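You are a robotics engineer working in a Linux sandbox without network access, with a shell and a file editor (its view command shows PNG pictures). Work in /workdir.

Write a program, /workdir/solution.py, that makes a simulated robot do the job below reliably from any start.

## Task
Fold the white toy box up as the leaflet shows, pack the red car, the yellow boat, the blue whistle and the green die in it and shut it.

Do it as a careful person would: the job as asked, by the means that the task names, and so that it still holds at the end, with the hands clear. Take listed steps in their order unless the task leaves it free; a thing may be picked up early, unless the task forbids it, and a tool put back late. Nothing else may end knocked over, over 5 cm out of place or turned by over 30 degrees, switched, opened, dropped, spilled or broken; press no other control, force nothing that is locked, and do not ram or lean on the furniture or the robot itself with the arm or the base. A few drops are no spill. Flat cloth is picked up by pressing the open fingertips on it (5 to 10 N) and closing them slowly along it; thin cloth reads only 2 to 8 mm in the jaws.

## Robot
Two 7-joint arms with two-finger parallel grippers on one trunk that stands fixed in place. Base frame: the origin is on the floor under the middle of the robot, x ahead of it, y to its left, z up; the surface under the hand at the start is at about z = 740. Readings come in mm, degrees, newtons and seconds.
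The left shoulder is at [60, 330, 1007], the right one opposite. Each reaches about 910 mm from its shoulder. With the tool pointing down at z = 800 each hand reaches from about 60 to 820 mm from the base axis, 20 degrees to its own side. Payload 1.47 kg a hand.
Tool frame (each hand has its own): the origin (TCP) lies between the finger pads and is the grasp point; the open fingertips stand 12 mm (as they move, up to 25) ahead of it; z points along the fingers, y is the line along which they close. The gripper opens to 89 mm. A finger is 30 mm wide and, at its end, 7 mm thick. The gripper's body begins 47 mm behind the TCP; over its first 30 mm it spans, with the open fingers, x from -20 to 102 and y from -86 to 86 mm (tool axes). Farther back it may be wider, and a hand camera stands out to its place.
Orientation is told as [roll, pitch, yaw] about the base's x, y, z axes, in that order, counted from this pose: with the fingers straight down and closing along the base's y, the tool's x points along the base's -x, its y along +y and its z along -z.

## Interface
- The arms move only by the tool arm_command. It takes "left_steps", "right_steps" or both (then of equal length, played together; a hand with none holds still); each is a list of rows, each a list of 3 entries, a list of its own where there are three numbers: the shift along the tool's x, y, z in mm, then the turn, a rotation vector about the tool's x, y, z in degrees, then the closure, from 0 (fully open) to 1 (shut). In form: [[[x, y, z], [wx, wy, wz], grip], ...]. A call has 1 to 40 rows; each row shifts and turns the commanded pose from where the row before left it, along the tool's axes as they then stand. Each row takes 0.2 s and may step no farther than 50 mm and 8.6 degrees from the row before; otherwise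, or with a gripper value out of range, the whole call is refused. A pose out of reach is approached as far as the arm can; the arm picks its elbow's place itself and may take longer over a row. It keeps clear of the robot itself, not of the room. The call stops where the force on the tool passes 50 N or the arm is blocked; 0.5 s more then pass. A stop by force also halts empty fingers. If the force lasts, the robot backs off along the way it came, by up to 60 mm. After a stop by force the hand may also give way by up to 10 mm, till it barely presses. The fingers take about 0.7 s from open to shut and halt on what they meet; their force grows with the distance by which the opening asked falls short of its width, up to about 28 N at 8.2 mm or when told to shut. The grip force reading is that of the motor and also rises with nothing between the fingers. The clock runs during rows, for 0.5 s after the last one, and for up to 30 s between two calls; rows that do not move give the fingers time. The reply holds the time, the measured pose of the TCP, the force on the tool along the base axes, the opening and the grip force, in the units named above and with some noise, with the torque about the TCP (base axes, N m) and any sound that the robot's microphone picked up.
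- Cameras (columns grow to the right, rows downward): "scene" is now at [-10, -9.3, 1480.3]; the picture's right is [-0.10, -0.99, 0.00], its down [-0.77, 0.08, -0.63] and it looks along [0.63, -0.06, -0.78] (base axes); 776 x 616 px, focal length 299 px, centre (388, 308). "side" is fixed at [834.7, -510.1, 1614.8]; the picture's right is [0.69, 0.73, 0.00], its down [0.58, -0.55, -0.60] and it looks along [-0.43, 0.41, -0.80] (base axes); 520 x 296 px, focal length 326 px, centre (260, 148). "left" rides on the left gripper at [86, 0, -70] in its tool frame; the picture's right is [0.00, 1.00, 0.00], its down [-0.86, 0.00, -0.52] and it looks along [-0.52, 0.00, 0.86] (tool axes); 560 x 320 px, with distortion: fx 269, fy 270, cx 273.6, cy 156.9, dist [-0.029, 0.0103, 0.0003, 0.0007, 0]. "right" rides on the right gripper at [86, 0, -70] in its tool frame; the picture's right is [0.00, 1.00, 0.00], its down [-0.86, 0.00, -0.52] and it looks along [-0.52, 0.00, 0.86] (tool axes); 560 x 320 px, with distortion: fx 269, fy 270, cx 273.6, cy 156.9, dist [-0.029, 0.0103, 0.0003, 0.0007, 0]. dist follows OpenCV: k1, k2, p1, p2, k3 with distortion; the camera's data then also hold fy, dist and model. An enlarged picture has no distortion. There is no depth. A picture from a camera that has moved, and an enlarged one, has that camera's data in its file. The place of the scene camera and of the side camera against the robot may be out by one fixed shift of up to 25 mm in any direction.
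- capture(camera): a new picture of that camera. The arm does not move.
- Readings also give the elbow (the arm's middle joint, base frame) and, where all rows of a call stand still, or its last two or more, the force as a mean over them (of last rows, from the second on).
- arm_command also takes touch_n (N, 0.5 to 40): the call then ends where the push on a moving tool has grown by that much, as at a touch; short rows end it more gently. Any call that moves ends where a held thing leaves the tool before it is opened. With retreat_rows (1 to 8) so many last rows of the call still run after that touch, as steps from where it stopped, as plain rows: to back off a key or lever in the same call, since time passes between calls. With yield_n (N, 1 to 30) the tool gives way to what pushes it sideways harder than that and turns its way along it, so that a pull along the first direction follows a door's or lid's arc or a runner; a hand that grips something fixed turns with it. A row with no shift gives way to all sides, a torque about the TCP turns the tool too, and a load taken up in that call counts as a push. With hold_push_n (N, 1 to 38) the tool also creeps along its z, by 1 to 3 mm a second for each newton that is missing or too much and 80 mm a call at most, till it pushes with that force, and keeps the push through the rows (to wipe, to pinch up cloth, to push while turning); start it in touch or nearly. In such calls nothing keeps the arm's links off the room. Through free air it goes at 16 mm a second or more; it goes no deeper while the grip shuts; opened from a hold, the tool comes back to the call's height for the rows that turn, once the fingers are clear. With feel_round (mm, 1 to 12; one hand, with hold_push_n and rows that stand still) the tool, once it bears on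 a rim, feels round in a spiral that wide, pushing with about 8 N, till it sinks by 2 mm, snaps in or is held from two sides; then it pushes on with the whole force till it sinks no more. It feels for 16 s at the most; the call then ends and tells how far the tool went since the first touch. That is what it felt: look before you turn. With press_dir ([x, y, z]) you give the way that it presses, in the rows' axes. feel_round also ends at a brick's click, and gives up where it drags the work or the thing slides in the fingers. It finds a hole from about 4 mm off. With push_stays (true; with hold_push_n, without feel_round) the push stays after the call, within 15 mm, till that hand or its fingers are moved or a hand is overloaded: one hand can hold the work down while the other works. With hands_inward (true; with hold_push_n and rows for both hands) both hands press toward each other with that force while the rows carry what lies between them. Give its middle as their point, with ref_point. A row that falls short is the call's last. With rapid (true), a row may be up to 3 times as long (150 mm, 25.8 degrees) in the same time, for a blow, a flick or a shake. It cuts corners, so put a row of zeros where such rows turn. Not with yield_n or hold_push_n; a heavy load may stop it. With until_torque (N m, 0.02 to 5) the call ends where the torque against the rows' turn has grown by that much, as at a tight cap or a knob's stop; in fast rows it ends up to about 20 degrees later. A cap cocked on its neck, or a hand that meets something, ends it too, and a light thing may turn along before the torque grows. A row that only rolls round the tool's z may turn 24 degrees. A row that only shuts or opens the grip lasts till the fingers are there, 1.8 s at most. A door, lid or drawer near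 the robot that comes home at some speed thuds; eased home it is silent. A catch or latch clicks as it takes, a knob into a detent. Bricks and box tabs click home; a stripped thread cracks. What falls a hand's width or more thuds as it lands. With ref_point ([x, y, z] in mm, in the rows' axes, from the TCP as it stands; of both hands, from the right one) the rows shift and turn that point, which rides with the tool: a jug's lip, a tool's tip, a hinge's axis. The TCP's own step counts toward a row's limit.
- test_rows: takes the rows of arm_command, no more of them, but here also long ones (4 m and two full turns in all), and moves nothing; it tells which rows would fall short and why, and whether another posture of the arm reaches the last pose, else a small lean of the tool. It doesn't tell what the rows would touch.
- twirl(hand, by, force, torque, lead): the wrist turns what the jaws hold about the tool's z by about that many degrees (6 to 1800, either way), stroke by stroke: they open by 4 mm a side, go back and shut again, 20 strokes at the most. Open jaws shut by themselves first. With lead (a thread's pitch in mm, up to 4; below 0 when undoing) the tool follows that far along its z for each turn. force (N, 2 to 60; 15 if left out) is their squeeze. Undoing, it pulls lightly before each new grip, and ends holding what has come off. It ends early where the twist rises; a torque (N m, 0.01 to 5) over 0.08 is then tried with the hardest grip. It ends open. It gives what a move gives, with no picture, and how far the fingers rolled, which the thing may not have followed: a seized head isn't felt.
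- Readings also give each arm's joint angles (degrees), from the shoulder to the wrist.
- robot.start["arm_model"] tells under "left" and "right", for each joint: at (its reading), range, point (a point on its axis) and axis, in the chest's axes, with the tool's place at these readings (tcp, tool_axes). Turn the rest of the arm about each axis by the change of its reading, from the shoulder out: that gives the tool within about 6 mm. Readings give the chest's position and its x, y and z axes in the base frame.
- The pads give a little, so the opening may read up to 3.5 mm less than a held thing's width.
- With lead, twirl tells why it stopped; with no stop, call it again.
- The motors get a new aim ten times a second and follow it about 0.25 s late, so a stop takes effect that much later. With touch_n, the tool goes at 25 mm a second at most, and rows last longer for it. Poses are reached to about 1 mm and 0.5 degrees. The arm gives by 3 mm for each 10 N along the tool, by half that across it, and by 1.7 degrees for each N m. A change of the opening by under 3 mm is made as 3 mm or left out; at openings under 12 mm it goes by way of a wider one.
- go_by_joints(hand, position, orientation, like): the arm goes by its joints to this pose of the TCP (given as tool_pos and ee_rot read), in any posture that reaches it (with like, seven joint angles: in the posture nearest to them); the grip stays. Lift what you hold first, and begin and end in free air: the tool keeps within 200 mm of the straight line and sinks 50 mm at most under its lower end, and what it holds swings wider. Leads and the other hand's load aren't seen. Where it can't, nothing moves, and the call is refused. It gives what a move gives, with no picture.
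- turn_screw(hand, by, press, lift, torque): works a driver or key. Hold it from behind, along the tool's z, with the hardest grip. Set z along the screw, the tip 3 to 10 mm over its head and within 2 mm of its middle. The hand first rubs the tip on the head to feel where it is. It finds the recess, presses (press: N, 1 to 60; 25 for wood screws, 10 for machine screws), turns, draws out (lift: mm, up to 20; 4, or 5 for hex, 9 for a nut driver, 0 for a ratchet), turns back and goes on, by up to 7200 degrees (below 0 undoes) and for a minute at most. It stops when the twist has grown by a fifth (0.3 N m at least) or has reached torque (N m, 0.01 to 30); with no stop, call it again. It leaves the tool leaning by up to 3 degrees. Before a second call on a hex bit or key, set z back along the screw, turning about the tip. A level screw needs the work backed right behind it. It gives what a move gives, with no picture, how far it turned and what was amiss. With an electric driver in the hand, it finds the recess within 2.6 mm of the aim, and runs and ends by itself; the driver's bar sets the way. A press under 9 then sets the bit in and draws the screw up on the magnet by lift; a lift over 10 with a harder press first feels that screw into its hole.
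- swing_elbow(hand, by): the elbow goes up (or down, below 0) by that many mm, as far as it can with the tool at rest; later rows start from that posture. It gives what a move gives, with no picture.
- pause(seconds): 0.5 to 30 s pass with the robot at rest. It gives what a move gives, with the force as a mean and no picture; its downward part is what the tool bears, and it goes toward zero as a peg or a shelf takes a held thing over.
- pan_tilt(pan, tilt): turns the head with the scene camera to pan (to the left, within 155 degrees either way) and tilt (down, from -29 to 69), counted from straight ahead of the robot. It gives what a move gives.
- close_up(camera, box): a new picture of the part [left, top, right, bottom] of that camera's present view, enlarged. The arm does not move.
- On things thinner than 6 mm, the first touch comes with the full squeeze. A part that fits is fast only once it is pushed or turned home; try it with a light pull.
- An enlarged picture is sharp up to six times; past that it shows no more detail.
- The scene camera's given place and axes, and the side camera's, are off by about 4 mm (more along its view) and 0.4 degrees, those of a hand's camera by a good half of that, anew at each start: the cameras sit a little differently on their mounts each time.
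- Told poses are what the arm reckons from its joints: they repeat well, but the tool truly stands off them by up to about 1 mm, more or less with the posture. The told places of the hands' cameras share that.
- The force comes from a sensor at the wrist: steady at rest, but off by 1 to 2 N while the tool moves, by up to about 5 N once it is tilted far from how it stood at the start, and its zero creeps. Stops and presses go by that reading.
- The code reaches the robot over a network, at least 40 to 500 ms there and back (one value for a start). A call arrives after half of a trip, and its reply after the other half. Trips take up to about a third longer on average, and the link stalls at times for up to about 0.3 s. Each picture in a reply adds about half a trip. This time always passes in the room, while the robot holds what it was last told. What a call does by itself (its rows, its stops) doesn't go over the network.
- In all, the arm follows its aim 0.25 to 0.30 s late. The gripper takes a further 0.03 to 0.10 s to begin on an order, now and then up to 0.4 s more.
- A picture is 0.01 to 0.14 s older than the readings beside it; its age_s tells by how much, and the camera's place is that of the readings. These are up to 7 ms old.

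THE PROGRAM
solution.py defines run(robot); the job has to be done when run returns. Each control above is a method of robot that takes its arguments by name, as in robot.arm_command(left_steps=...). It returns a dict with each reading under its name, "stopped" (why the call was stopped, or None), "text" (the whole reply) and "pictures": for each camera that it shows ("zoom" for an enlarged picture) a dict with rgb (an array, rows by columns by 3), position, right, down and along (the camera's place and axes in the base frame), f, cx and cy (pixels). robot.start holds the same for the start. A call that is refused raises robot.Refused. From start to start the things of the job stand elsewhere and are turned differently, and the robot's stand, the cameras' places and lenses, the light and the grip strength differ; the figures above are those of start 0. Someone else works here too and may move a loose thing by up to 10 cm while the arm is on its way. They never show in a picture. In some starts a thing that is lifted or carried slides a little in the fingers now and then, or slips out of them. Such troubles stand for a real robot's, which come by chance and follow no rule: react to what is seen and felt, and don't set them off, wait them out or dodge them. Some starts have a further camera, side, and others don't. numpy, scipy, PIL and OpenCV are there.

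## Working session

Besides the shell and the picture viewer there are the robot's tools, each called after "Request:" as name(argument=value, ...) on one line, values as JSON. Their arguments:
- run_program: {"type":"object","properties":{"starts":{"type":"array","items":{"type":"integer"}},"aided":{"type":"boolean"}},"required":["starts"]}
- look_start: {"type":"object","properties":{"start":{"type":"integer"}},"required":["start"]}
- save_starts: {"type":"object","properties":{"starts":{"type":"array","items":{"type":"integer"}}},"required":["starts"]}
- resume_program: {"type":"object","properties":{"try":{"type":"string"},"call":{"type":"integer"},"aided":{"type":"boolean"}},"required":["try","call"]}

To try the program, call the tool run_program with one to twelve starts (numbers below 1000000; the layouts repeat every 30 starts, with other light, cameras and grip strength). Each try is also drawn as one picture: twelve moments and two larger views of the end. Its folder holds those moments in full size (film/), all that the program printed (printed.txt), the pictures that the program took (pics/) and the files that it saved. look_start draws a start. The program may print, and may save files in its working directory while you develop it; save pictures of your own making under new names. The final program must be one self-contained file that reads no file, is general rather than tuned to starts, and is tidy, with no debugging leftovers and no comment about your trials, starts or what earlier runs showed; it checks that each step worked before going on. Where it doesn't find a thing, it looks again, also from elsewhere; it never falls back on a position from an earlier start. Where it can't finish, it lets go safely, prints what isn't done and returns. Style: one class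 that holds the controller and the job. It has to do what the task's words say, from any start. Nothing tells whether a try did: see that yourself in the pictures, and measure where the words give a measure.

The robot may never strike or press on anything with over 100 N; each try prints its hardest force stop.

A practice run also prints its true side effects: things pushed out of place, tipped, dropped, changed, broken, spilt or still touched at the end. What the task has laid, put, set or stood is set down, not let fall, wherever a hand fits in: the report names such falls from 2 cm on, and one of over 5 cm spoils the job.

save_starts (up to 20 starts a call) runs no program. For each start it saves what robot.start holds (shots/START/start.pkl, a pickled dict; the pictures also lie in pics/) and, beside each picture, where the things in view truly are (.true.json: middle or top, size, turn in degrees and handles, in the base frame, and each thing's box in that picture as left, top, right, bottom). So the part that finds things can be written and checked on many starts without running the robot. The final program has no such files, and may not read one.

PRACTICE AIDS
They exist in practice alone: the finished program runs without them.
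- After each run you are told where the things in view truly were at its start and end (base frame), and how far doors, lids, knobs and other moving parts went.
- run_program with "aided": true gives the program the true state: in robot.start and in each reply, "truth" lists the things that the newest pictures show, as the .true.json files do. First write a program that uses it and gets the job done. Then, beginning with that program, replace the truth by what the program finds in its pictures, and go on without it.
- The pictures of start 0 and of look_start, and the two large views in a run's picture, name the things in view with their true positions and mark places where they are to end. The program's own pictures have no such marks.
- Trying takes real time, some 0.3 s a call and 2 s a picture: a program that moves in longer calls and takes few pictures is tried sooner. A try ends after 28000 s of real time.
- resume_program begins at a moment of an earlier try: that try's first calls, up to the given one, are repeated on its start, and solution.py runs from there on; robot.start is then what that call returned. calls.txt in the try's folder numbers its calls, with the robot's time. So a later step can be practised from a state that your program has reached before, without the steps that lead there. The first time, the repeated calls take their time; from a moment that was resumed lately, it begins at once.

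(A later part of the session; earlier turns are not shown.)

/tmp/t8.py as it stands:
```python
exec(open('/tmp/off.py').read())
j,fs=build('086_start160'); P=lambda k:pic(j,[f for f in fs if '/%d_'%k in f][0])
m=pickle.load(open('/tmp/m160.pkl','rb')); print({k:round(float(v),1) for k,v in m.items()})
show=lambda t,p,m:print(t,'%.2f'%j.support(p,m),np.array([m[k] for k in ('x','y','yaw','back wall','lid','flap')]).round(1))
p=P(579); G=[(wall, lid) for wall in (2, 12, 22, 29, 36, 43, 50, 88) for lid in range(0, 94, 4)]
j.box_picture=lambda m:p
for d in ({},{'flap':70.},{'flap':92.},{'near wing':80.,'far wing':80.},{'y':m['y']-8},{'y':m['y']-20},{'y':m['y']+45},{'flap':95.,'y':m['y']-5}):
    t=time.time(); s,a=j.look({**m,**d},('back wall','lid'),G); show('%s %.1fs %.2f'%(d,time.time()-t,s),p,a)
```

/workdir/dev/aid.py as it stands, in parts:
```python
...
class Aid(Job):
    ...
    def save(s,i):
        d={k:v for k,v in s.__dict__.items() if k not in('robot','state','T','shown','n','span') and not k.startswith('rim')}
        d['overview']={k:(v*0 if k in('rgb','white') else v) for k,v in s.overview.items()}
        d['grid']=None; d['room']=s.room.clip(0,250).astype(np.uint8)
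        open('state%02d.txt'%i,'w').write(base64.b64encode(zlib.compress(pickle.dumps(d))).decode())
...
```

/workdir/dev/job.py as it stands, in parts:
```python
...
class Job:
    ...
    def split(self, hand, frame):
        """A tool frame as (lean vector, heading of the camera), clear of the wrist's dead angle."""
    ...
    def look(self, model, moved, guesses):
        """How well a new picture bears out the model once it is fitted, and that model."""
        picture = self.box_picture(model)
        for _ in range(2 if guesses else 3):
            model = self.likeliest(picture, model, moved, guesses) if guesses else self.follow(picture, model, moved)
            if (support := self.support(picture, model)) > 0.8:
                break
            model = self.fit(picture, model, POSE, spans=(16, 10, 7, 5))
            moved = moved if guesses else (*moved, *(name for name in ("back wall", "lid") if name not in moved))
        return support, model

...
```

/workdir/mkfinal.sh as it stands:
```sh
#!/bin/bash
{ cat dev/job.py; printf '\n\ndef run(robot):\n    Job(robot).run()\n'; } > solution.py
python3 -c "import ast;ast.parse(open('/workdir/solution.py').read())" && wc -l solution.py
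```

```bash
cd /workdir; ls runs/086_start160/ runs/086_start160/film; cat runs/086_start160/printed.txt
```

```text
runs/086_start160/:
calls.txt
film
film.png
pics
printed.txt
solution.py

runs/086_start160/film:
00_0s.png
01_60s.png
02_124s.png
03_281s.png
04_441s.png
05_678s.png
06_793s.png
07_835s.png
08_866s.png
09_965s.png
10_1029s.png
11_1084s.png
Trying again: the fingers missed the red car
Could not shut the lid: the box cannot be made out
Could not shut the lid: the box cannot be made out
Could not shut the lid: the box cannot be made out
Not done: shut the lid
```

```bash
cd /workdir; ls runs/086_start160/pics | grep png | awk -F_ '$1>=555 && $1<=580' | tr '\n' ' '; python3 - <<'E'
import glob
from PIL import Image, ImageDraw
fs=[f for f in sorted(glob.glob('/workdir/runs/086_start160/pics/*.png'),key=lambda f:int(f.split('/')[-1].split('_')[0])) if 557<=int(f.split('/')[-1].split('_')[0])<=579]
W,H=330,230
im=Image.new('RGB',(W*6,H*((len(fs)+5)//6)))
for i,f in enumerate(fs):
    a=Image.open(f).convert('RGB'); a.thumbnail((W,H)); ImageDraw.Draw(a).text((3,3),f.split('/')[-1],fill=(255,0,0)); im.paste(a,(i%6*W,i//6*H))
im.save('/tmp/o.png')
E
```

```text
555_scene.png 556_zoom.png 557_zoom.png 579_zoom.png 580_scene.png 
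```

View /tmp/o.png

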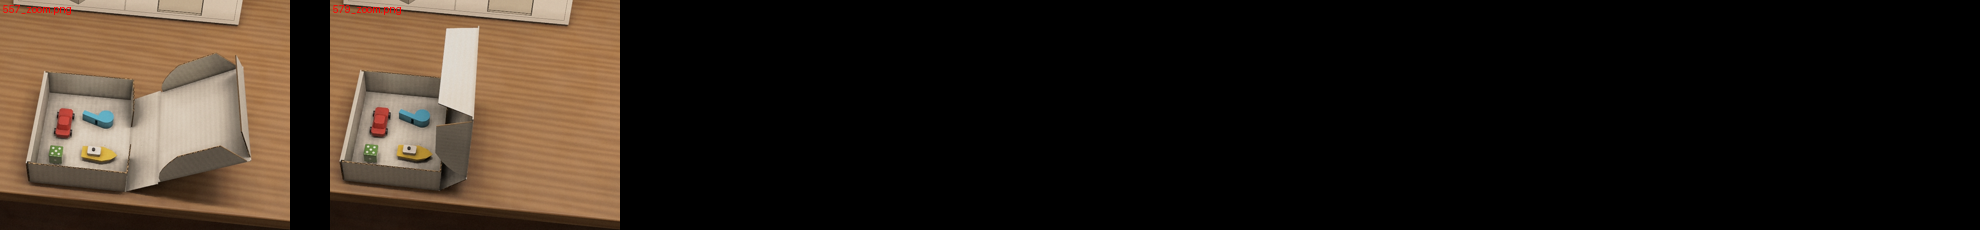

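```bash
cd /workdir; sed -i 's/for _ in range(2 if guesses else 3):/for _ in range(3):/' dev/job.py; ./mkfinal.sh; cp solution.py dev/final_087.py; diff dev/final_086.py solution.py; python3 /tmp/t8.py | tail -8; python3 -m pyflakes solution.py 2>&1 | head
```

```text
1457 solution.py
544c544
<         """The best fit that begins at one of these sets of angles."""
---
>         """The best fit that begins at one of these sets of angles, with the box in its place or slid along its length."""
548,550c548,555
<         models = sorted(({**model, **dict(zip(names, guess))} for guess in guesses), key=lambda model: -merit(model, 4))
<         free = {**POSE, **dict.fromkeys(names, 12.0)}
<         return max((self.fit(picture, model, free, spans=(14, 10, 7, 4, 3, 2, 2)) for model in models[:4]), key=merit)
---
>         free, fits = {**POSE, **dict.fromkeys(names, 12.0)}, []
>         for slid in (0, -20, 20, -40, 40):
>             place = {"x": model["x"] + slid * cos(model["yaw"]), "y": model["y"] + slid * sin(model["yaw"])}
>             models = sorted(({**model, **place, **dict(zip(names, guess))} for guess in guesses), key=lambda model: -merit(model, 4))
>             fits += [self.fit(picture, model, free, spans=(14, 10, 7, 4, 3, 2, 2)) for model in models[:4]]
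>             if self.support(picture, best := max(fits, key=merit)) > 0.8:
>                 break
>         return best
{} 7.5s 0.95 0.95 [501.4  78.7 -90.6  46.7  44.4  81.7]
{'flap': 70.0} 6.8s 0.86 0.86 [501.4  78.7 -90.7  46.   45.4  70. ]
{'flap': 92.0} 6.3s 0.93 0.93 [501.4  78.7 -90.6  47.5  43.4  92. ]
{'near wing': 80.0, 'far wing': 80.0} 6.9s 0.91 0.91 [501.4  78.7 -90.6  47.2  43.9  81.7]
{'y': np.float64(47.77550239797227)} 6.3s 0.95 0.95 [501.4  78.7 -90.6  46.7  44.5  81.7]
{'y': np.float64(35.77550239797227)} 13.6s 0.95 0.95 [501.4  78.7 -90.6  46.7  44.5  81.7]
{'y': np.float64(100.77550239797228)} 3.1s 0.95 0.95 [501.4  78.7 -90.6  46.8  44.4  81.7]
{'flap': 95.0, 'y': np.float64(50.77550239797227)} 6.2s 0.92 0.92 [501.4  78.7 -90.6  46.9  44.1  95. ]
python3.13: No module named pyflakes
```

Request:
run_program(starts=[160,122,123,125,127,128,129,141,142,144,146,148])

```text
start 160: the program ran to its end; ended at 926 s after 515 calls; force stops 0; side effects: none; picture: runs/087_start160/film.png
truly, at the start (base frame, mm): white toy box middle [590.0, 180.0, 741.0], turned 151.0 degrees; red car middle [652.0, 471.0, 749.0], turned -91.0 degrees; white toy box inside top [589.0, 179.0, 742.0], turned 151.0 degrees; yellow boat middle [560.0, -195.0, 750.0], turned -119.0 degrees; blue whistle middle [704.0, -268.0, 748.0], turned 70.0 degrees; green die middle [582.0, 395.0, 750.0], turned 11.0 degrees; white toy box lid flap middle [451.0, -67.0, 741.0], turned to 0.0 degrees (shut 90.0, open 0.0); white toy box lid middle [495.0, 12.0, 741.0], turned to 0.0 degrees (shut 90.0, open 0.0); white toy box left lid wing middle [583.0, -41.0, 741.0], turned to 0.0 degrees (shut 90.0, open 0.0); white toy box right side middle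 [492.0, 235.0, 741.0], turned to -0.0 degrees (shut 90.0, open 0.0); white toy box right front ear middle [541.0, 321.0, 741.0], turned to -0.0 degrees (shut 90.0, open 0.0); white toy box right lid wing middle [404.0, 59.0, 741.0], turned to 0.0 degrees (shut 90.0, open 0.0); white toy box back wall middle [542.0, 94.0, 741.0], turned to -0.0 degrees (shut 90.0, open 0.0); white toy box right back ear middle [445.0, 150.0, 741.0], turned to 0.0 degrees (shut 90.0, open 0.0); white toy box left back ear middle [639.0, 40.0, 741.0], turned to 0.0 degrees (shut 90.0, open 0.0); white toy box front wall middle [638.0, 266.0, 741.0], turned to -0.0 degrees (shut 90.0, open 0.0)
truly, at the end (base frame, mm): white toy box middle [516.0, 74.0, 741.0], turned -179.0 degrees; red car middle [539.0, 109.0, 751.0], turned 0.0 degrees; white toy box inside top [516.0, 73.0, 742.0], turned -179.0 degrees; yellow boat middle [485.0, 40.0, 752.0], turned -87.0 degrees; blue whistle middle [554.0, 53.0, 750.0], turned 70.0 degrees; green die middle [472.0, 111.0, 752.0], turned 0.0 degrees; white toy box wall top middle [514.0, 144.0, 793.0], turned to 89.5 degrees (shut 90.0, open 0.0); white toy box right front ear middle [457.0, 143.0, 767.0], turned to 89.6 degrees (shut 90.0, open 0.0); white toy box lid flap middle [514.0, 138.0, 776.0], turned to 89.1 degrees (shut 90.0, open 0.0); white toy box front wall middle [514.0, 146.0, 767.0], turned to 89.5 degrees (shut 90.0, open 0.0); white toy box inner wall middle [514.0, 141.0, 767.0], turned to 89.7 degrees (shut 90.0, open 0.0); white axle pin middle [553.0, -490.0, 759.0], turned 0.0 degrees; white toy box right lid wing middle [434.0, 71.0, 775.0], turned to 91.2 degrees (shut 90.0, open 0.0); white toy box left front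 ear middle [571.0, 145.0, 767.0], turned to 89.6 degrees (shut 90.0, open 0.0); white toy box lid middle [516.0, 68.0, 795.0], turned to 90.4 degrees (shut 90.0, open 0.0); white toy box right side middle [430.0, 72.0, 767.0], turned to 90.0 degrees (shut 90.0, open 0.0)
truly, parts that move: white toy box lid flap turns from 90 (shut) to 0 (open) degrees: 0 at the start, 0 to 138.7 on the way, 89.1 at the end; white toy box lid turns from 90 (shut) to 0 (open) degrees: 0 at the start, -0.9 to 91.1 on the way, 90.4 at the end; white toy box left lid wing turns from 90 (shut) to 0 (open) degrees: 0 at the start, 0 to 153.3 on the way, 90.4 at the end; white toy box right side turns from 90 (shut) to 0 (open) degrees: -0 at the start, -0 to 147.6 on the way, 90 at the end; white toy box right front ear turns from 90 (shut) to 0 (open) degrees: -0 at the start, -24 to 151.7 on the way, 89.6 at the end; white toy box right lid wing turns from 90 (shut) to 0 (open) degrees: 0 at the start, -0.2 to 154.2 on the way, 91.2 at the end; white toy box back wall turns from 90 (shut) to 0 (open) degrees: -0 at the start, -1.2 to 90.5 on the way, 87.6 at the end; white toy box right back ear turns from 90 (shut) to 0 (open) degrees: 0 at the start, -24 to 151.6 on the way, 89.5 at the end
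The box is folded, packed and shut.

start 122: the program ran to its end; ended at 860 s after 508 calls; force stops 0; side effects: none; picture: runs/087_start122/film.png
truly, at the start (base frame, mm): white toy box middle [606.0, -5.0, 741.0], turned 148.0 degrees; red car middle [650.0, 374.0, 749.0], turned -139.0 degrees; white toy box inside top [606.0, -6.0, 742.0], turned 148.0 degrees; yellow boat middle [559.0, -332.0, 750.0], turned -19.0 degrees; blue whistle middle [683.0, -329.0, 748.0], turned 87.0 degrees; green die middle [503.0, 163.0, 750.0], turned 130.0 degrees; white toy box right side middle [511.0, 54.0, 741.0], turned to -0.0 degrees (shut 90.0, open 0.0); white toy box right front ear middle [563.0, 138.0, 741.0], turned to -0.0 degrees (shut 90.0, open 0.0); white toy box lid flap middle [457.0, -246.0, 741.0], turned to 0.0 degrees (shut 90.0, open 0.0); white toy box right back ear middle [460.0, -29.0, 741.0], turned to 0.0 degrees (shut 90.0, open 0.0); white toy box right lid wing middle [416.0, -118.0, 741.0], turned to 0.0 degrees (shut 90.0, open 0.0); white toy box lid middle [505.0, -169.0, 741.0], turned to 0.0 degrees (shut 90.0, open 0.0); white toy box front wall middle [658.0, 79.0, 741.0], turned to -0.0 degrees (shut 90.0, open 0.0); white toy box left lid wing middle [590.0, -226.0, 741.0], turned to 0.0 degrees (shut 90.0, open 0.0); white toy box wall top middle [673.0, 103.0, 741.0], turned to -0.0 degrees (shut 90.0, open 0.0); white toy box back wall middle [555.0, -88.0, 741.0], turned to -0.0 degrees (shut 90.0, open 0.0)
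truly, at the end (base frame, mm): white toy box middle [513.0, 58.0, 741.0], turned -180.0 degrees; red car middle [532.0, 89.0, 751.0], turned 178.0 degrees; white toy box inside top [513.0, 56.0, 742.0], turned -180.0 degrees; yellow boat middle [479.0, 34.0, 752.0], turned -87.0 degrees; blue whistle middle [546.0, 37.0, 750.0], turned 84.0 degrees; green die middle [471.0, 98.0, 752.0], turned 179.0 degrees; white toy box wall top middle [513.0, 128.0, 793.0], turned to 89.3 degrees (shut 90.0, open 0.0); white toy box right front ear middle [457.0, 128.0, 767.0], turned to 89.6 degrees (shut 90.0, open 0.0); white toy box front wall middle [513.0, 130.0, 767.0], turned to 89.5 degrees (shut 90.0, open 0.0); white toy box lid flap middle [513.0, 121.0, 773.0], turned to 88.1 degrees (shut 90.0, open 0.0); white toy box inner wall middle [513.0, 125.0, 767.0], turned to 89.9 degrees (shut 90.0, open 0.0); white toy box left front ear middle [570.0, 128.0, 767.0], turned to 89.6 degrees (shut 90.0, open 0.0); white toy box right lid wing middle [431.0, 56.0, 774.0], turned to 90.1 degrees (shut 90.0, open 0.0); white toy box right side middle [428.0, 58.0, 767.0], turned to 90.3 degrees (shut 90.0, open 0.0); white toy box lid middle [513.0, 52.0, 794.0], turned to 91.7 degrees (shut 90.0, open 0.0); white toy box right back ear middle [455.0, -12.0, 767.0], turned to 89.5 degrees (shut 90.0, open 0.0)
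truly, parts that move: white toy box right side turns from 90 (shut) to 0 (open) degrees: -0 at the start, -0 to 147.6 on the way, 90.3 at the end; white toy box right front ear turns from 90 (shut) to 0 (open) degrees: -0 at the start, -24.1 to 150.2 on the way, 89.6 at the end; white toy box lid flap turns from 90 (shut) to 0 (open) degrees: 0 at the start, 0 to 140.7 on the way, 88.1 at the end; white toy box right back ear turns from 90 (shut) to 0 (open) degrees: 0 at the start, -24 to 152.8 on the way, 89.5 at the end; white toy box right lid wing turns from 90 (shut) to 0 (open) degrees: 0 at the start, -0.2 to 152.5 on the way, 90.1 at the end; white toy box lid turns from 90 (shut) to 0 (open) degrees: 0 at the start, -0.8 to 92.2 on the way, 91.7 at the end; white toy box front wall turns from 90 (shut) to 0 (open) degrees: -0 at the start, -0.1 to 90.5 on the way, 89.5 at the end; white toy box left lid wing turns from 90 (shut) to 0 (open) degrees: 0 at the start, 0 to 154.8 on the way, 91.4 at the end
The box is folded, packed and shut.

start 123: the program ran to its end; ended at 978 s after 534 calls; force stops 0; side effects: none; picture: runs/087_start123/film.png
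truly, at the start (base frame, mm): white toy box middle [623.0, 91.0, 741.0], turned 143.0 degrees; red car middle [635.0, 339.0, 749.0], turned 76.0 degrees; white toy box inside top [623.0, 90.0, 742.0], turned 143.0 degrees; yellow boat middle [590.0, -243.0, 750.0], turned -100.0 degrees; blue whistle middle [502.0, -234.0, 748.0], turned 153.0 degrees; green die middle [513.0, 366.0, 750.0], turned -104.0 degrees; white toy box lid flap middle [453.0, -135.0, 741.0], turned to 0.0 degrees (shut 90.0, open 0.0); white toy box lid middle [508.0, -63.0, 741.0], turned to 0.0 degrees (shut 90.0, open 0.0); white toy box right lid wing middle [423.0, -4.0, 741.0], turned to 0.0 degrees (shut 90.0, open 0.0); white toy box left lid wing middle [588.0, -127.0, 741.0], turned to 0.0 degrees (shut 90.0, open 0.0); white toy box back wall middle [564.0, 13.0, 741.0], turned to -0.0 degrees (shut 90.0, open 0.0); white toy box right back ear middle [475.0, 81.0, 741.0], turned to 0.0 degrees (shut 90.0, open 0.0); white toy box left back ear middle [654.0, -54.0, 741.0], turned to 0.0 degrees (shut 90.0, open 0.0); white toy box right side middle [534.0, 159.0, 741.0], turned to -0.0 degrees (shut 90.0, open 0.0); white toy box right front ear middle [593.0, 238.0, 741.0], turned to -0.0 degrees (shut 90.0, open 0.0); white toy box left side middle [713.0, 24.0, 741.0], turned to -0.0 degrees (shut 90.0, open 0.0)
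truly, at the end (base frame, mm): white toy box middle [513.0, 60.0, 741.0], turned 180.0 degrees; red car middle [534.0, 99.0, 751.0], turned 179.0 degrees; white toy box inside top [513.0, 59.0, 742.0], turned 180.0 degrees; yellow boat middle [481.0, 35.0, 752.0], turned -93.0 degrees; blue whistle middle [545.0, 37.0, 750.0], turned 86.0 degrees; green die middle [470.0, 94.0, 752.0], turned -91.0 degrees; white toy box wall top middle [514.0, 131.0, 793.0], turned to 88.7 degrees (shut 90.0, open 0.0); white toy box right front ear middle [457.0, 131.0, 767.0], turned to 89.6 degrees (shut 90.0, open 0.0); white toy box lid flap middle [514.0, 124.0, 775.0], turned to 88.9 degrees (shut 90.0, open 0.0); white toy box front wall middle [514.0, 133.0, 767.0], turned to 89.5 degrees (shut 90.0, open 0.0); white toy box inner wall middle [514.0, 128.0, 767.0], turned to 90.5 degrees (shut 90.0, open 0.0); white toy box right lid wing middle [431.0, 59.0, 775.0], turned to 91.0 degrees (shut 90.0, open 0.0); white toy box left front ear middle [571.0, 130.0, 767.0], turned to 89.6 degrees (shut 90.0, open 0.0); white toy box right side middle [427.0, 61.0, 767.0], turned to 90.2 degrees (shut 90.0, open 0.0); white toy box lid middle [513.0, 55.0, 795.0], turned to 90.7 degrees (shut 90.0, open 0.0); white toy box right back ear middle [455.0, -9.0, 767.0], turned to 89.6 degrees (shut 90.0, open 0.0)
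truly, parts that move: white toy box lid flap turns from 90 (shut) to 0 (open) degrees: 0 at the start, 0 to 139.8 on the way, 88.9 at the end; white toy box lid turns from 90 (shut) to 0 (open) degrees: 0 at the start, -0.7 to 91.3 on the way, 90.7 at the end; white toy box right lid wing turns from 90 (shut) to 0 (open) degrees: 0 at the start, -0.3 to 154.1 on the way, 91 at the end; white toy box left lid wing turns from 90 (shut) to 0 (open) degrees: 0 at the start, 0 to 154.9 on the way, 91.7 at the end; white toy box back wall turns from 90 (shut) to 0 (open) degrees: -0 at the start, -1.2 to 90.5 on the way, 87.6 at the end; white toy box right back ear turns from 90 (shut) to 0 (open) degrees: 0 at the start, -21.5 to 155 on the way, 89.6 at the end; white toy box left back ear turns from 90 (shut) to 0 (open) degrees: 0 at the start, -17.7 to 153.2 on the way, 89.5 at the end; white toy box right side turns from 90 (shut) to 0 (open) degrees: -0 at the start, -0 to 146.8 on the way, 90.2 at the end
The box is folded, packed and shut.

start 125: the program ran to its end; ended at 897 s after 497 calls; force stops 0; side effects: none; picture: runs/087_start125/film.png
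truly, at the start (base frame, mm): white toy box middle [627.0, 62.0, 741.0], turned 172.0 degrees; red car middle [632.0, 336.0, 749.0], turned 4.0 degrees; white toy box inside top [626.0, 61.0, 742.0], turned 172.0 degrees; yellow boat middle [690.0, -357.0, 750.0], turned -102.0 degrees; blue whistle middle [816.0, -241.0, 748.0], turned 102.0 degrees; green die middle [634.0, 275.0, 750.0], turned 13.0 degrees; white toy box right lid wing middle [496.0, -117.0, 741.0], turned to 0.0 degrees (shut 90.0, open 0.0); white toy box right back ear middle [502.0, -18.0, 741.0], turned to 0.0 degrees (shut 90.0, open 0.0); white toy box lid middle [599.0, -128.0, 741.0], turned to 0.0 degrees (shut 90.0, open 0.0); white toy box lid flap middle [585.0, -218.0, 741.0], turned to 0.0 degrees (shut 90.0, open 0.0); white toy box back wall middle [612.0, -35.0, 741.0], turned to -0.0 degrees (shut 90.0, open 0.0); white toy box right front ear middle [530.0, 177.0, 741.0], turned to -0.0 degrees (shut 90.0, open 0.0); white toy box right side middle [516.0, 79.0, 741.0], turned to -0.0 degrees (shut 90.0, open 0.0); white toy box left lid wing middle [700.0, -147.0, 741.0], turned to 0.0 degrees (shut 90.0, open 0.0); white toy box front wall middle [641.0, 160.0, 741.0], turned to -0.0 degrees (shut 90.0, open 0.0); white toy box wall top middle [645.0, 188.0, 741.0], turned to -0.0 degrees (shut 90.0, open 0.0)
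truly, at the end (base frame, mm): white toy box middle [562.0, 59.0, 741.0], turned 180.0 degrees; red car middle [581.0, 94.0, 751.0], turned 0.0 degrees; white toy box inside top [562.0, 57.0, 742.0], turned 180.0 degrees; yellow boat middle [532.0, 32.0, 752.0], turned -89.0 degrees; blue whistle middle [599.0, 48.0, 750.0], turned 60.0 degrees; green die middle [519.0, 98.0, 752.0], turned 89.0 degrees; white toy box right front ear middle [506.0, 129.0, 766.0], turned to 89.6 degrees (shut 90.0, open 0.0); white toy box wall top middle [562.0, 129.0, 793.0], turned to 88.9 degrees (shut 90.0, open 0.0); white toy box front wall middle [562.0, 131.0, 767.0], turned to 89.5 degrees (shut 90.0, open 0.0); white toy box lid flap middle [562.0, 122.0, 772.0], turned to 87.8 degrees (shut 90.0, open 0.0); white toy box inner wall middle [562.0, 126.0, 767.0], turned to 90.3 degrees (shut 90.0, open 0.0); white toy box right lid wing middle [480.0, 57.0, 773.0], turned to 91.7 degrees (shut 90.0, open 0.0); white toy box right side middle [476.0, 59.0, 767.0], turned to 90.7 degrees (shut 90.0, open 0.0); white toy box lid middle [562.0, 53.0, 793.0], turned to 92.0 degrees (shut 90.0, open 0.0); white toy box left front ear middle [619.0, 128.0, 767.0], turned to 89.6 degrees (shut 90.0, open 0.0); white toy box right back ear middle [504.0, -11.0, 766.0], turned to 89.5 degrees (shut 90.0, open 0.0)
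truly, parts that move: white toy box right lid wing turns from 90 (shut) to 0 (open) degrees: 0 at the start, -0.2 to 154.8 on the way, 91.7 at the end; white toy box right back ear turns from 90 (shut) to 0 (open) degrees: 0 at the start, -27.7 to 153.2 on the way, 89.5 at the end; white toy box lid turns from 90 (shut) to 0 (open) degrees: 0 at the start, -0.7 to 92.1 on the way, 92 at the end; white toy box lid flap turns from 90 (shut) to 0 (open) degrees: 0 at the start, 0 to 138.5 on the way, 87.8 at the end; white toy box back wall turns from 90 (shut) to 0 (open) degrees: -0 at the start, -1.1 to 90.5 on the way, 87.7 at the end; white toy box right front ear turns from 90 (shut) to 0 (open) degrees: -0 at the start, -27.7 to 155.8 on the way, 89.6 at the end; white toy box right side turns from 90 (shut) to 0 (open) degrees: -0 at the start, -0 to 149.2 on the way, 90.7 at the end; white toy box left lid wing turns from 90 (shut) to 0 (open) degrees: 0 at the start, 0 to 154.3 on the way, 90.7 at the end
The box is folded, packed and shut.

start 127: the program ran to its end; ended at 945 s after 492 calls; force stops 0; side effects: none; picture: runs/087_start127/film.png
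truly, at the start (base frame, mm): white toy box middle [596.0, 38.0, 741.0], turned -180.0 degrees; red car middle [589.0, 310.0, 749.0], turned 68.0 degrees; white toy box inside top [596.0, 37.0, 742.0], turned -180.0 degrees; yellow boat middle [404.0, -240.0, 750.0], turned -148.0 degrees; blue whistle middle [438.0, -395.0, 748.0], turned 125.0 degrees; green die middle [761.0, 361.0, 750.0], turned -149.0 degrees; white toy box right lid wing middle [494.0, -158.0, 741.0], turned to 0.0 degrees (shut 90.0, open 0.0); white toy box right front ear middle [484.0, 137.0, 741.0], turned to -0.0 degrees (shut 90.0, open 0.0); white toy box right back ear middle [485.0, -59.0, 741.0], turned to 0.0 degrees (shut 90.0, open 0.0); white toy box lid middle [597.0, -154.0, 741.0], turned to 0.0 degrees (shut 90.0, open 0.0); white toy box lid flap middle [597.0, -245.0, 741.0], turned to 0.0 degrees (shut 90.0, open 0.0); white toy box right side middle [484.0, 38.0, 741.0], turned to -0.0 degrees (shut 90.0, open 0.0); white toy box inner wall middle [596.0, 193.0, 741.0], turned to -0.0 degrees (shut 90.0, open 0.0); white toy box wall top middle [596.0, 165.0, 741.0], turned to -0.0 degrees (shut 90.0, open 0.0); white toy box back wall middle [596.0, -60.0, 741.0], turned to -0.0 degrees (shut 90.0, open 0.0); white toy box front wall middle [596.0, 137.0, 741.0], turned to -0.0 degrees (shut 90.0, open 0.0)
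truly, at the end (base frame, mm): white toy box middle [521.0, 58.0, 741.0], turned -179.0 degrees; red car middle [541.0, 89.0, 751.0], turned -179.0 degrees; white toy box inside top [521.0, 57.0, 742.0], turned -179.0 degrees; yellow boat middle [489.0, 41.0, 752.0], turned 95.0 degrees; blue whistle middle [552.0, 51.0, 750.0], turned 85.0 degrees; green die middle [476.0, 98.0, 752.0], turned -180.0 degrees; white toy box wall top middle [519.0, 128.0, 793.0], turned to 90.2 degrees (shut 90.0, open 0.0); white toy box right front ear middle [462.0, 127.0, 767.0], turned to 89.6 degrees (shut 90.0, open 0.0); white toy box front wall middle [519.0, 131.0, 767.0], turned to 89.5 degrees (shut 90.0, open 0.0); white toy box lid flap middle [519.0, 122.0, 773.0], turned to 88.2 degrees (shut 90.0, open 0.0); white toy box inner wall middle [519.0, 125.0, 767.0], turned to 89.0 degrees (shut 90.0, open 0.0); white axle pin middle [503.0, -540.0, 759.0], turned 0.0 degrees; white toy box right lid wing middle [439.0, 55.0, 774.0], turned to 91.6 degrees (shut 90.0, open 0.0); white toy box left front ear middle [576.0, 129.0, 767.0], turned to 89.6 degrees (shut 90.0, open 0.0); white toy box right side middle [435.0, 56.0, 767.0], turned to 89.7 degrees (shut 90.0, open 0.0); white toy box lid middle [521.0, 53.0, 794.0], turned to 91.6 degrees (shut 90.0, open 0.0)
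truly, parts that move: white toy box right lid wing turns from 90 (shut) to 0 (open) degrees: 0 at the start, 0 to 154.7 on the way, 91.6 at the end; white toy box right front ear turns from 90 (shut) to 0 (open) degrees: -0 at the start, -23.1 to 152.8 on the way, 89.6 at the end; white toy box right back ear turns from 90 (shut) to 0 (open) degrees: 0 at the start, -23 to 151.5 on the way, 89.5 at the end; white toy box lid turns from 90 (shut) to 0 (open) degrees: 0 at the start, -0.8 to 91.9 on the way, 91.6 at the end; white toy box lid flap turns from 90 (shut) to 0 (open) degrees: 0 at the start, 0 to 137.4 on the way, 88.2 at the end; white toy box right side turns from 90 (shut) to 0 (open) degrees: -0 at the start, -0 to 147.3 on the way, 89.7 at the end; white toy box inner wall turns from 90 (shut) to 0 (open) degrees: -0 at the start, -0 to 132.3 on the way, 89 at the end; white toy box wall top turns from 90 (shut) to 0 (open) degrees: -0 at the start, -2.9 to 92.1 on the way, 90.2 at the end
The box is folded, packed and shut.

start 128: the program ran to its end; ended at 979 s after 572 calls; force stops 0; side effects: none; picture: runs/087_start128/film.png
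truly, at the start (base frame, mm): white toy box middle [591.0, 186.0, 741.0], turned 159.0 degrees; red car middle [703.0, 428.0, 749.0], turned 12.0 degrees; white toy box inside top [591.0, 185.0, 742.0], turned 159.0 degrees; yellow boat middle [696.0, -179.0, 750.0], turned -80.0 degrees; blue whistle middle [530.0, -194.0, 748.0], turned 92.0 degrees; green die middle [439.0, 272.0, 750.0], turned -20.0 degrees; white toy box right front ear middle [521.0, 318.0, 741.0], turned to -0.0 degrees (shut 90.0, open 0.0); white toy box right side middle [486.0, 225.0, 741.0], turned to -0.0 degrees (shut 90.0, open 0.0); white toy box right back ear middle [452.0, 134.0, 741.0], turned to 0.0 degrees (shut 90.0, open 0.0); white toy box lid flap middle [491.0, -79.0, 741.0], turned to 0.0 degrees (shut 90.0, open 0.0); white toy box front wall middle [626.0, 278.0, 741.0], turned to -0.0 degrees (shut 90.0, open 0.0); white toy box wall top middle [636.0, 304.0, 741.0], turned to -0.0 degrees (shut 90.0, open 0.0); white toy box right lid wing middle [425.0, 39.0, 741.0], turned to 0.0 degrees (shut 90.0, open 0.0); white toy box inner wall middle [646.0, 330.0, 741.0], turned to -0.0 degrees (shut 90.0, open 0.0); white toy box lid middle [523.0, 6.0, 741.0], turned to 0.0 degrees (shut 90.0, open 0.0); white toy box back wall middle [556.0, 94.0, 741.0], turned to -0.0 degrees (shut 90.0, open 0.0)
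truly, at the end (base frame, mm): white toy box middle [512.0, 59.0, 741.0], turned -179.0 degrees; red car middle [530.0, 98.0, 751.0], turned 0.0 degrees; white toy box inside top [512.0, 58.0, 742.0], turned -179.0 degrees; yellow boat middle [480.0, 32.0, 752.0], turned -91.0 degrees; blue whistle middle [546.0, 39.0, 750.0], turned 84.0 degrees; green die middle [467.0, 95.0, 752.0], turned 91.0 degrees; white toy box wall top middle [512.0, 129.0, 793.0], turned to 88.6 degrees (shut 90.0, open 0.0); white toy box right front ear middle [455.0, 128.0, 767.0], turned to 89.6 degrees (shut 90.0, open 0.0); white toy box front wall middle [512.0, 131.0, 767.0], turned to 89.5 degrees (shut 90.0, open 0.0); white toy box inner wall middle [512.0, 126.0, 768.0], turned to 90.6 degrees (shut 90.0, open 0.0); white toy box lid flap middle [512.0, 123.0, 769.0], turned to 86.7 degrees (shut 90.0, open 0.0); white axle pin middle [553.0, -489.0, 759.0], turned 0.0 degrees; white toy box left front ear middle [569.0, 129.0, 767.0], turned to 89.6 degrees (shut 90.0, open 0.0); white toy box right lid wing middle [430.0, 56.0, 772.0], turned to 89.4 degrees (shut 90.0, open 0.0); white toy box right side middle [426.0, 58.0, 767.0], turned to 89.5 degrees (shut 90.0, open 0.0); yellow felt plug middle [472.0, -545.0, 753.0], turned -90.0 degrees
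truly, parts that move: white toy box right front ear turns from 90 (shut) to 0 (open) degrees: -0 at the start, -18.9 to 153.4 on the way, 89.6 at the end; white toy box right side turns from 90 (shut) to 0 (open) degrees: -0 at the start, -0 to 145.9 on the way, 89.5 at the end; white toy box right back ear turns from 90 (shut) to 0 (open) degrees: 0 at the start, -18.8 to 154.8 on the way, 89.7 at the end; white toy box lid flap turns from 90 (shut) to 0 (open) degrees: 0 at the start, 0 to 137.2 on the way, 86.7 at the end; white toy box front wall turns from 90 (shut) to 0 (open) degrees: -0 at the start, -0.1 to 91 on the way, 89.5 at the end; white toy box wall top turns from 90 (shut) to 0 (open) degrees: -0 at the start, -0 to 89.8 on the way, 88.6 at the end; white toy box right lid wing turns from 90 (shut) to 0 (open) degrees: 0 at the start, -0.3 to 152 on the way, 89.4 at the end; white toy box inner wall turns from 90 (shut) to 0 (open) degrees: -0 at the start, -0 to 129.7 on the way, 90.6 at the end
Trying again: the fingers missed the red car
The box is folded, packed and shut.

start 129: the program ran to its end; ended at 1217 s after 564 calls; force stops 0; side effects: none; picture: runs/087_start129/film.png
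truly, at the start (base frame, mm): white toy box middle [499.0, 52.0, 741.0], turned 6.0 degrees; red car middle [674.0, 319.0, 749.0], turned 123.0 degrees; white toy box inside top [499.0, 54.0, 742.0], turned 6.0 degrees; yellow boat middle [725.0, -340.0, 750.0], turned 122.0 degrees; blue whistle middle [470.0, -367.0, 748.0], turned -24.0 degrees; green die middle [690.0, 408.0, 750.0], turned -21.0 degrees; white toy box left lid wing middle [377.0, 237.0, 741.0], turned to 0.0 degrees (shut 90.0, open 0.0); white toy box lid middle [479.0, 244.0, 741.0], turned to 0.0 degrees (shut 90.0, open 0.0); white toy box left back ear middle [378.0, 138.0, 741.0], turned to 0.0 degrees (shut 90.0, open 0.0); white toy box back wall middle [489.0, 150.0, 741.0], turned to -0.0 degrees (shut 90.0, open 0.0); white toy box inner wall middle [514.0, -101.0, 741.0], turned to -0.0 degrees (shut 90.0, open 0.0); white toy box left front ear middle [397.0, -57.0, 741.0], turned to -0.0 degrees (shut 90.0, open 0.0); white toy box wall top middle [511.0, -73.0, 741.0], turned to -0.0 degrees (shut 90.0, open 0.0); white toy box front wall middle [509.0, -45.0, 741.0], turned to -0.0 degrees (shut 90.0, open 0.0); white toy box lid flap middle [470.0, 334.0, 741.0], turned to 0.0 degrees (shut 90.0, open 0.0); white toy box left side middle [387.0, 41.0, 741.0], turned to 0.0 degrees (shut 90.0, open 0.0)
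truly, at the end (base frame, mm): white toy box middle [480.0, -57.0, 741.0], turned 0.0 degrees; red car middle [501.0, -93.0, 751.0], turned -180.0 degrees; white toy box inside top [480.0, -55.0, 742.0], turned 0.0 degrees; yellow boat middle [448.0, -38.0, 752.0], turned -92.0 degrees; blue whistle middle [514.0, -31.0, 750.0], turned -92.0 degrees; green die middle [435.0, -100.0, 752.0], turned 0.0 degrees; white toy box wall top middle [480.0, -127.0, 793.0], turned to 87.7 degrees (shut 90.0, open 0.0); white toy box left front ear middle [423.0, -127.0, 767.0], turned to 89.6 degrees (shut 90.0, open 0.0); white toy box lid flap middle [480.0, -120.0, 775.0], turned to 88.9 degrees (shut 90.0, open 0.0); white toy box front wall middle [480.0, -129.0, 767.0], turned to 89.5 degrees (shut 90.0, open 0.0); white toy box inner wall middle [480.0, -124.0, 768.0], turned to 91.5 degrees (shut 90.0, open 0.0); white toy box right front ear middle [537.0, -126.0, 767.0], turned to 89.6 degrees (shut 90.0, open 0.0); white toy box lid middle [480.0, -51.0, 795.0], turned to 90.7 degrees (shut 90.0, open 0.0); white toy box left lid wing middle [398.0, -55.0, 775.0], turned to 92.5 degrees (shut 90.0, open 0.0); white toy box left side middle [394.0, -57.0, 767.0], turned to 90.4 degrees (shut 90.0, open 0.0); white toy box left back ear middle [421.0, 13.0, 767.0], turned to 89.5 degrees (shut 90.0, open 0.0)
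truly, parts that move: white toy box left lid wing turns from 90 (shut) to 0 (open) degrees: 0 at the start, 0 to 156.1 on the way, 92.5 at the end; white toy box lid turns from 90 (shut) to 0 (open) degrees: 0 at the start, -0.8 to 91.2 on the way, 90.7 at the end; white toy box left back ear turns from 90 (shut) to 0 (open) degrees: 0 at the start, -27 to 152.9 on the way, 89.5 at the end; white toy box back wall turns from 90 (shut) to 0 (open) degrees: -0 at the start, -1 to 90.5 on the way, 87.6 at the end; white toy box inner wall turns from 90 (shut) to 0 (open) degrees: -0 at the start, -0.2 to 129.4 on the way, 91.5 at the end; white toy box left front ear turns from 90 (shut) to 0 (open) degrees: -0 at the start, -27 to 151 on the way, 89.6 at the end; white toy box wall top turns from 90 (shut) to 0 (open) degrees: -0 at the start, -0 to 89.8 on the way, 87.7 at the end; white toy box front wall turns from 90 (shut) to 0 (open) degrees: -0 at the start, -0.1 to 90.9 on the way, 89.5 at the end
Trying again: the fingers missed the red car
Trying again: the toy slipped out
The box is folded, packed and shut.

start 141: the program ran to its end; ended at 918 s after 523 calls; force stops 0; side effects: none; picture: runs/087_start141/film.png
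truly, at the start (base frame, mm): white toy box middle [586.0, 145.0, 741.0], turned 179.0 degrees; red car middle [645.0, 424.0, 749.0], turned -13.0 degrees; white toy box inside top [586.0, 144.0, 742.0], turned 179.0 degrees; yellow boat middle [610.0, -224.0, 750.0], turned -43.0 degrees; blue whistle middle [491.0, -49.0, 750.0], turned 74.0 degrees; green die middle [581.0, 445.0, 750.0], turned 17.0 degrees; white toy box right lid wing middle [479.0, -49.0, 741.0], turned to 0.0 degrees (shut 90.0, open 0.0); white toy box lid flap middle [579.0, -138.0, 741.0], turned to 0.0 degrees (shut 90.0, open 0.0); white toy box lid middle [581.0, -48.0, 741.0], turned to -0.0 degrees (shut 90.0, open 0.0); white toy box right back ear middle [472.0, 50.0, 741.0], turned to 0.0 degrees (shut 90.0, open 0.0); white toy box back wall middle [584.0, 47.0, 741.0], turned to -0.0 degrees (shut 90.0, open 0.0); white toy box right front ear middle [477.0, 246.0, 741.0], turned to -0.0 degrees (shut 90.0, open 0.0); white toy box right side middle [474.0, 147.0, 741.0], turned to 0.0 degrees (shut 90.0, open 0.0); white toy box left lid wing middle [684.0, -54.0, 741.0], turned to 0.0 degrees (shut 90.0, open 0.0); white toy box front wall middle [588.0, 243.0, 741.0], turned to -0.0 degrees (shut 90.0, open 0.0); white toy box wall top middle [589.0, 271.0, 741.0], turned to -0.0 degrees (shut 90.0, open 0.0)
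truly, at the end (base frame, mm): white toy box middle [510.0, 59.0, 741.0], turned 179.0 degrees; red car middle [529.0, 91.0, 751.0], turned 2.0 degrees; white toy box inside top [510.0, 57.0, 742.0], turned 179.0 degrees; yellow boat middle [479.0, 33.0, 752.0], turned -90.0 degrees; blue whistle middle [546.0, 34.0, 750.0], turned 69.0 degrees; green die middle [464.0, 86.0, 752.0], turned -1.0 degrees; white toy box wall top middle [510.0, 129.0, 793.0], turned to 88.4 degrees (shut 90.0, open 0.0); white toy box right front ear middle [454.0, 129.0, 767.0], turned to 89.6 degrees (shut 90.0, open 0.0); white toy box front wall middle [510.0, 131.0, 767.0], turned to 89.5 degrees (shut 90.0, open 0.0); white toy box inner wall middle [510.0, 126.0, 768.0], turned to 90.8 degrees (shut 90.0, open 0.0); white toy box lid flap middle [510.0, 122.0, 768.0], turned to 86.2 degrees (shut 90.0, open 0.0); white axle pin middle [553.0, -489.0, 759.0], turned 0.0 degrees; white toy box left front ear middle [567.0, 128.0, 767.0], turned to 89.6 degrees (shut 90.0, open 0.0); white toy box right lid wing middle [428.0, 57.0, 771.0], turned to 91.4 degrees (shut 90.0, open 0.0); white toy box right side middle [424.0, 59.0, 767.0], turned to 90.1 degrees (shut 90.0, open 0.0); yellow felt plug middle [472.0, -545.0, 753.0], turned -90.0 degrees
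truly, parts that move: white toy box right lid wing turns from 90 (shut) to 0 (open) degrees: 0 at the start, -0.3 to 154.4 on the way, 91.4 at the end; white toy box lid flap turns from 90 (shut) to 0 (open) degrees: 0 at the start, 0 to 138.5 on the way, 86.2 at the end; white toy box lid turns from 90 (shut) to 0 (open) degrees: -0 at the start, -0.7 to 93.7 on the way, 93.7 at the end; white toy box right back ear turns from 90 (shut) to 0 (open) degrees: 0 at the start, -22.3 to 155.5 on the way, 89.7 at the end; white toy box back wall turns from 90 (shut) to 0 (open) degrees: -0 at the start, -1.5 to 90.5 on the way, 87.6 at the end; white toy box right front ear turns from 90 (shut) to 0 (open) degrees: -0 at the start, -22.3 to 153.7 on the way, 89.6 at the end; white toy box right side turns from 90 (shut) to 0 (open) degrees: 0 at the start, 0 to 147.1 on the way, 90.1 at the end; white toy box left lid wing turns from 90 (shut) to 0 (open) degrees: 0 at the start, 0 to 155.4 on the way, 91.2 at the end
The box is folded, packed and shut.

start 142: the program ran to its end; ended at 967 s after 513 calls; force stops 0; side effects: none; picture: runs/087_start142/film.png
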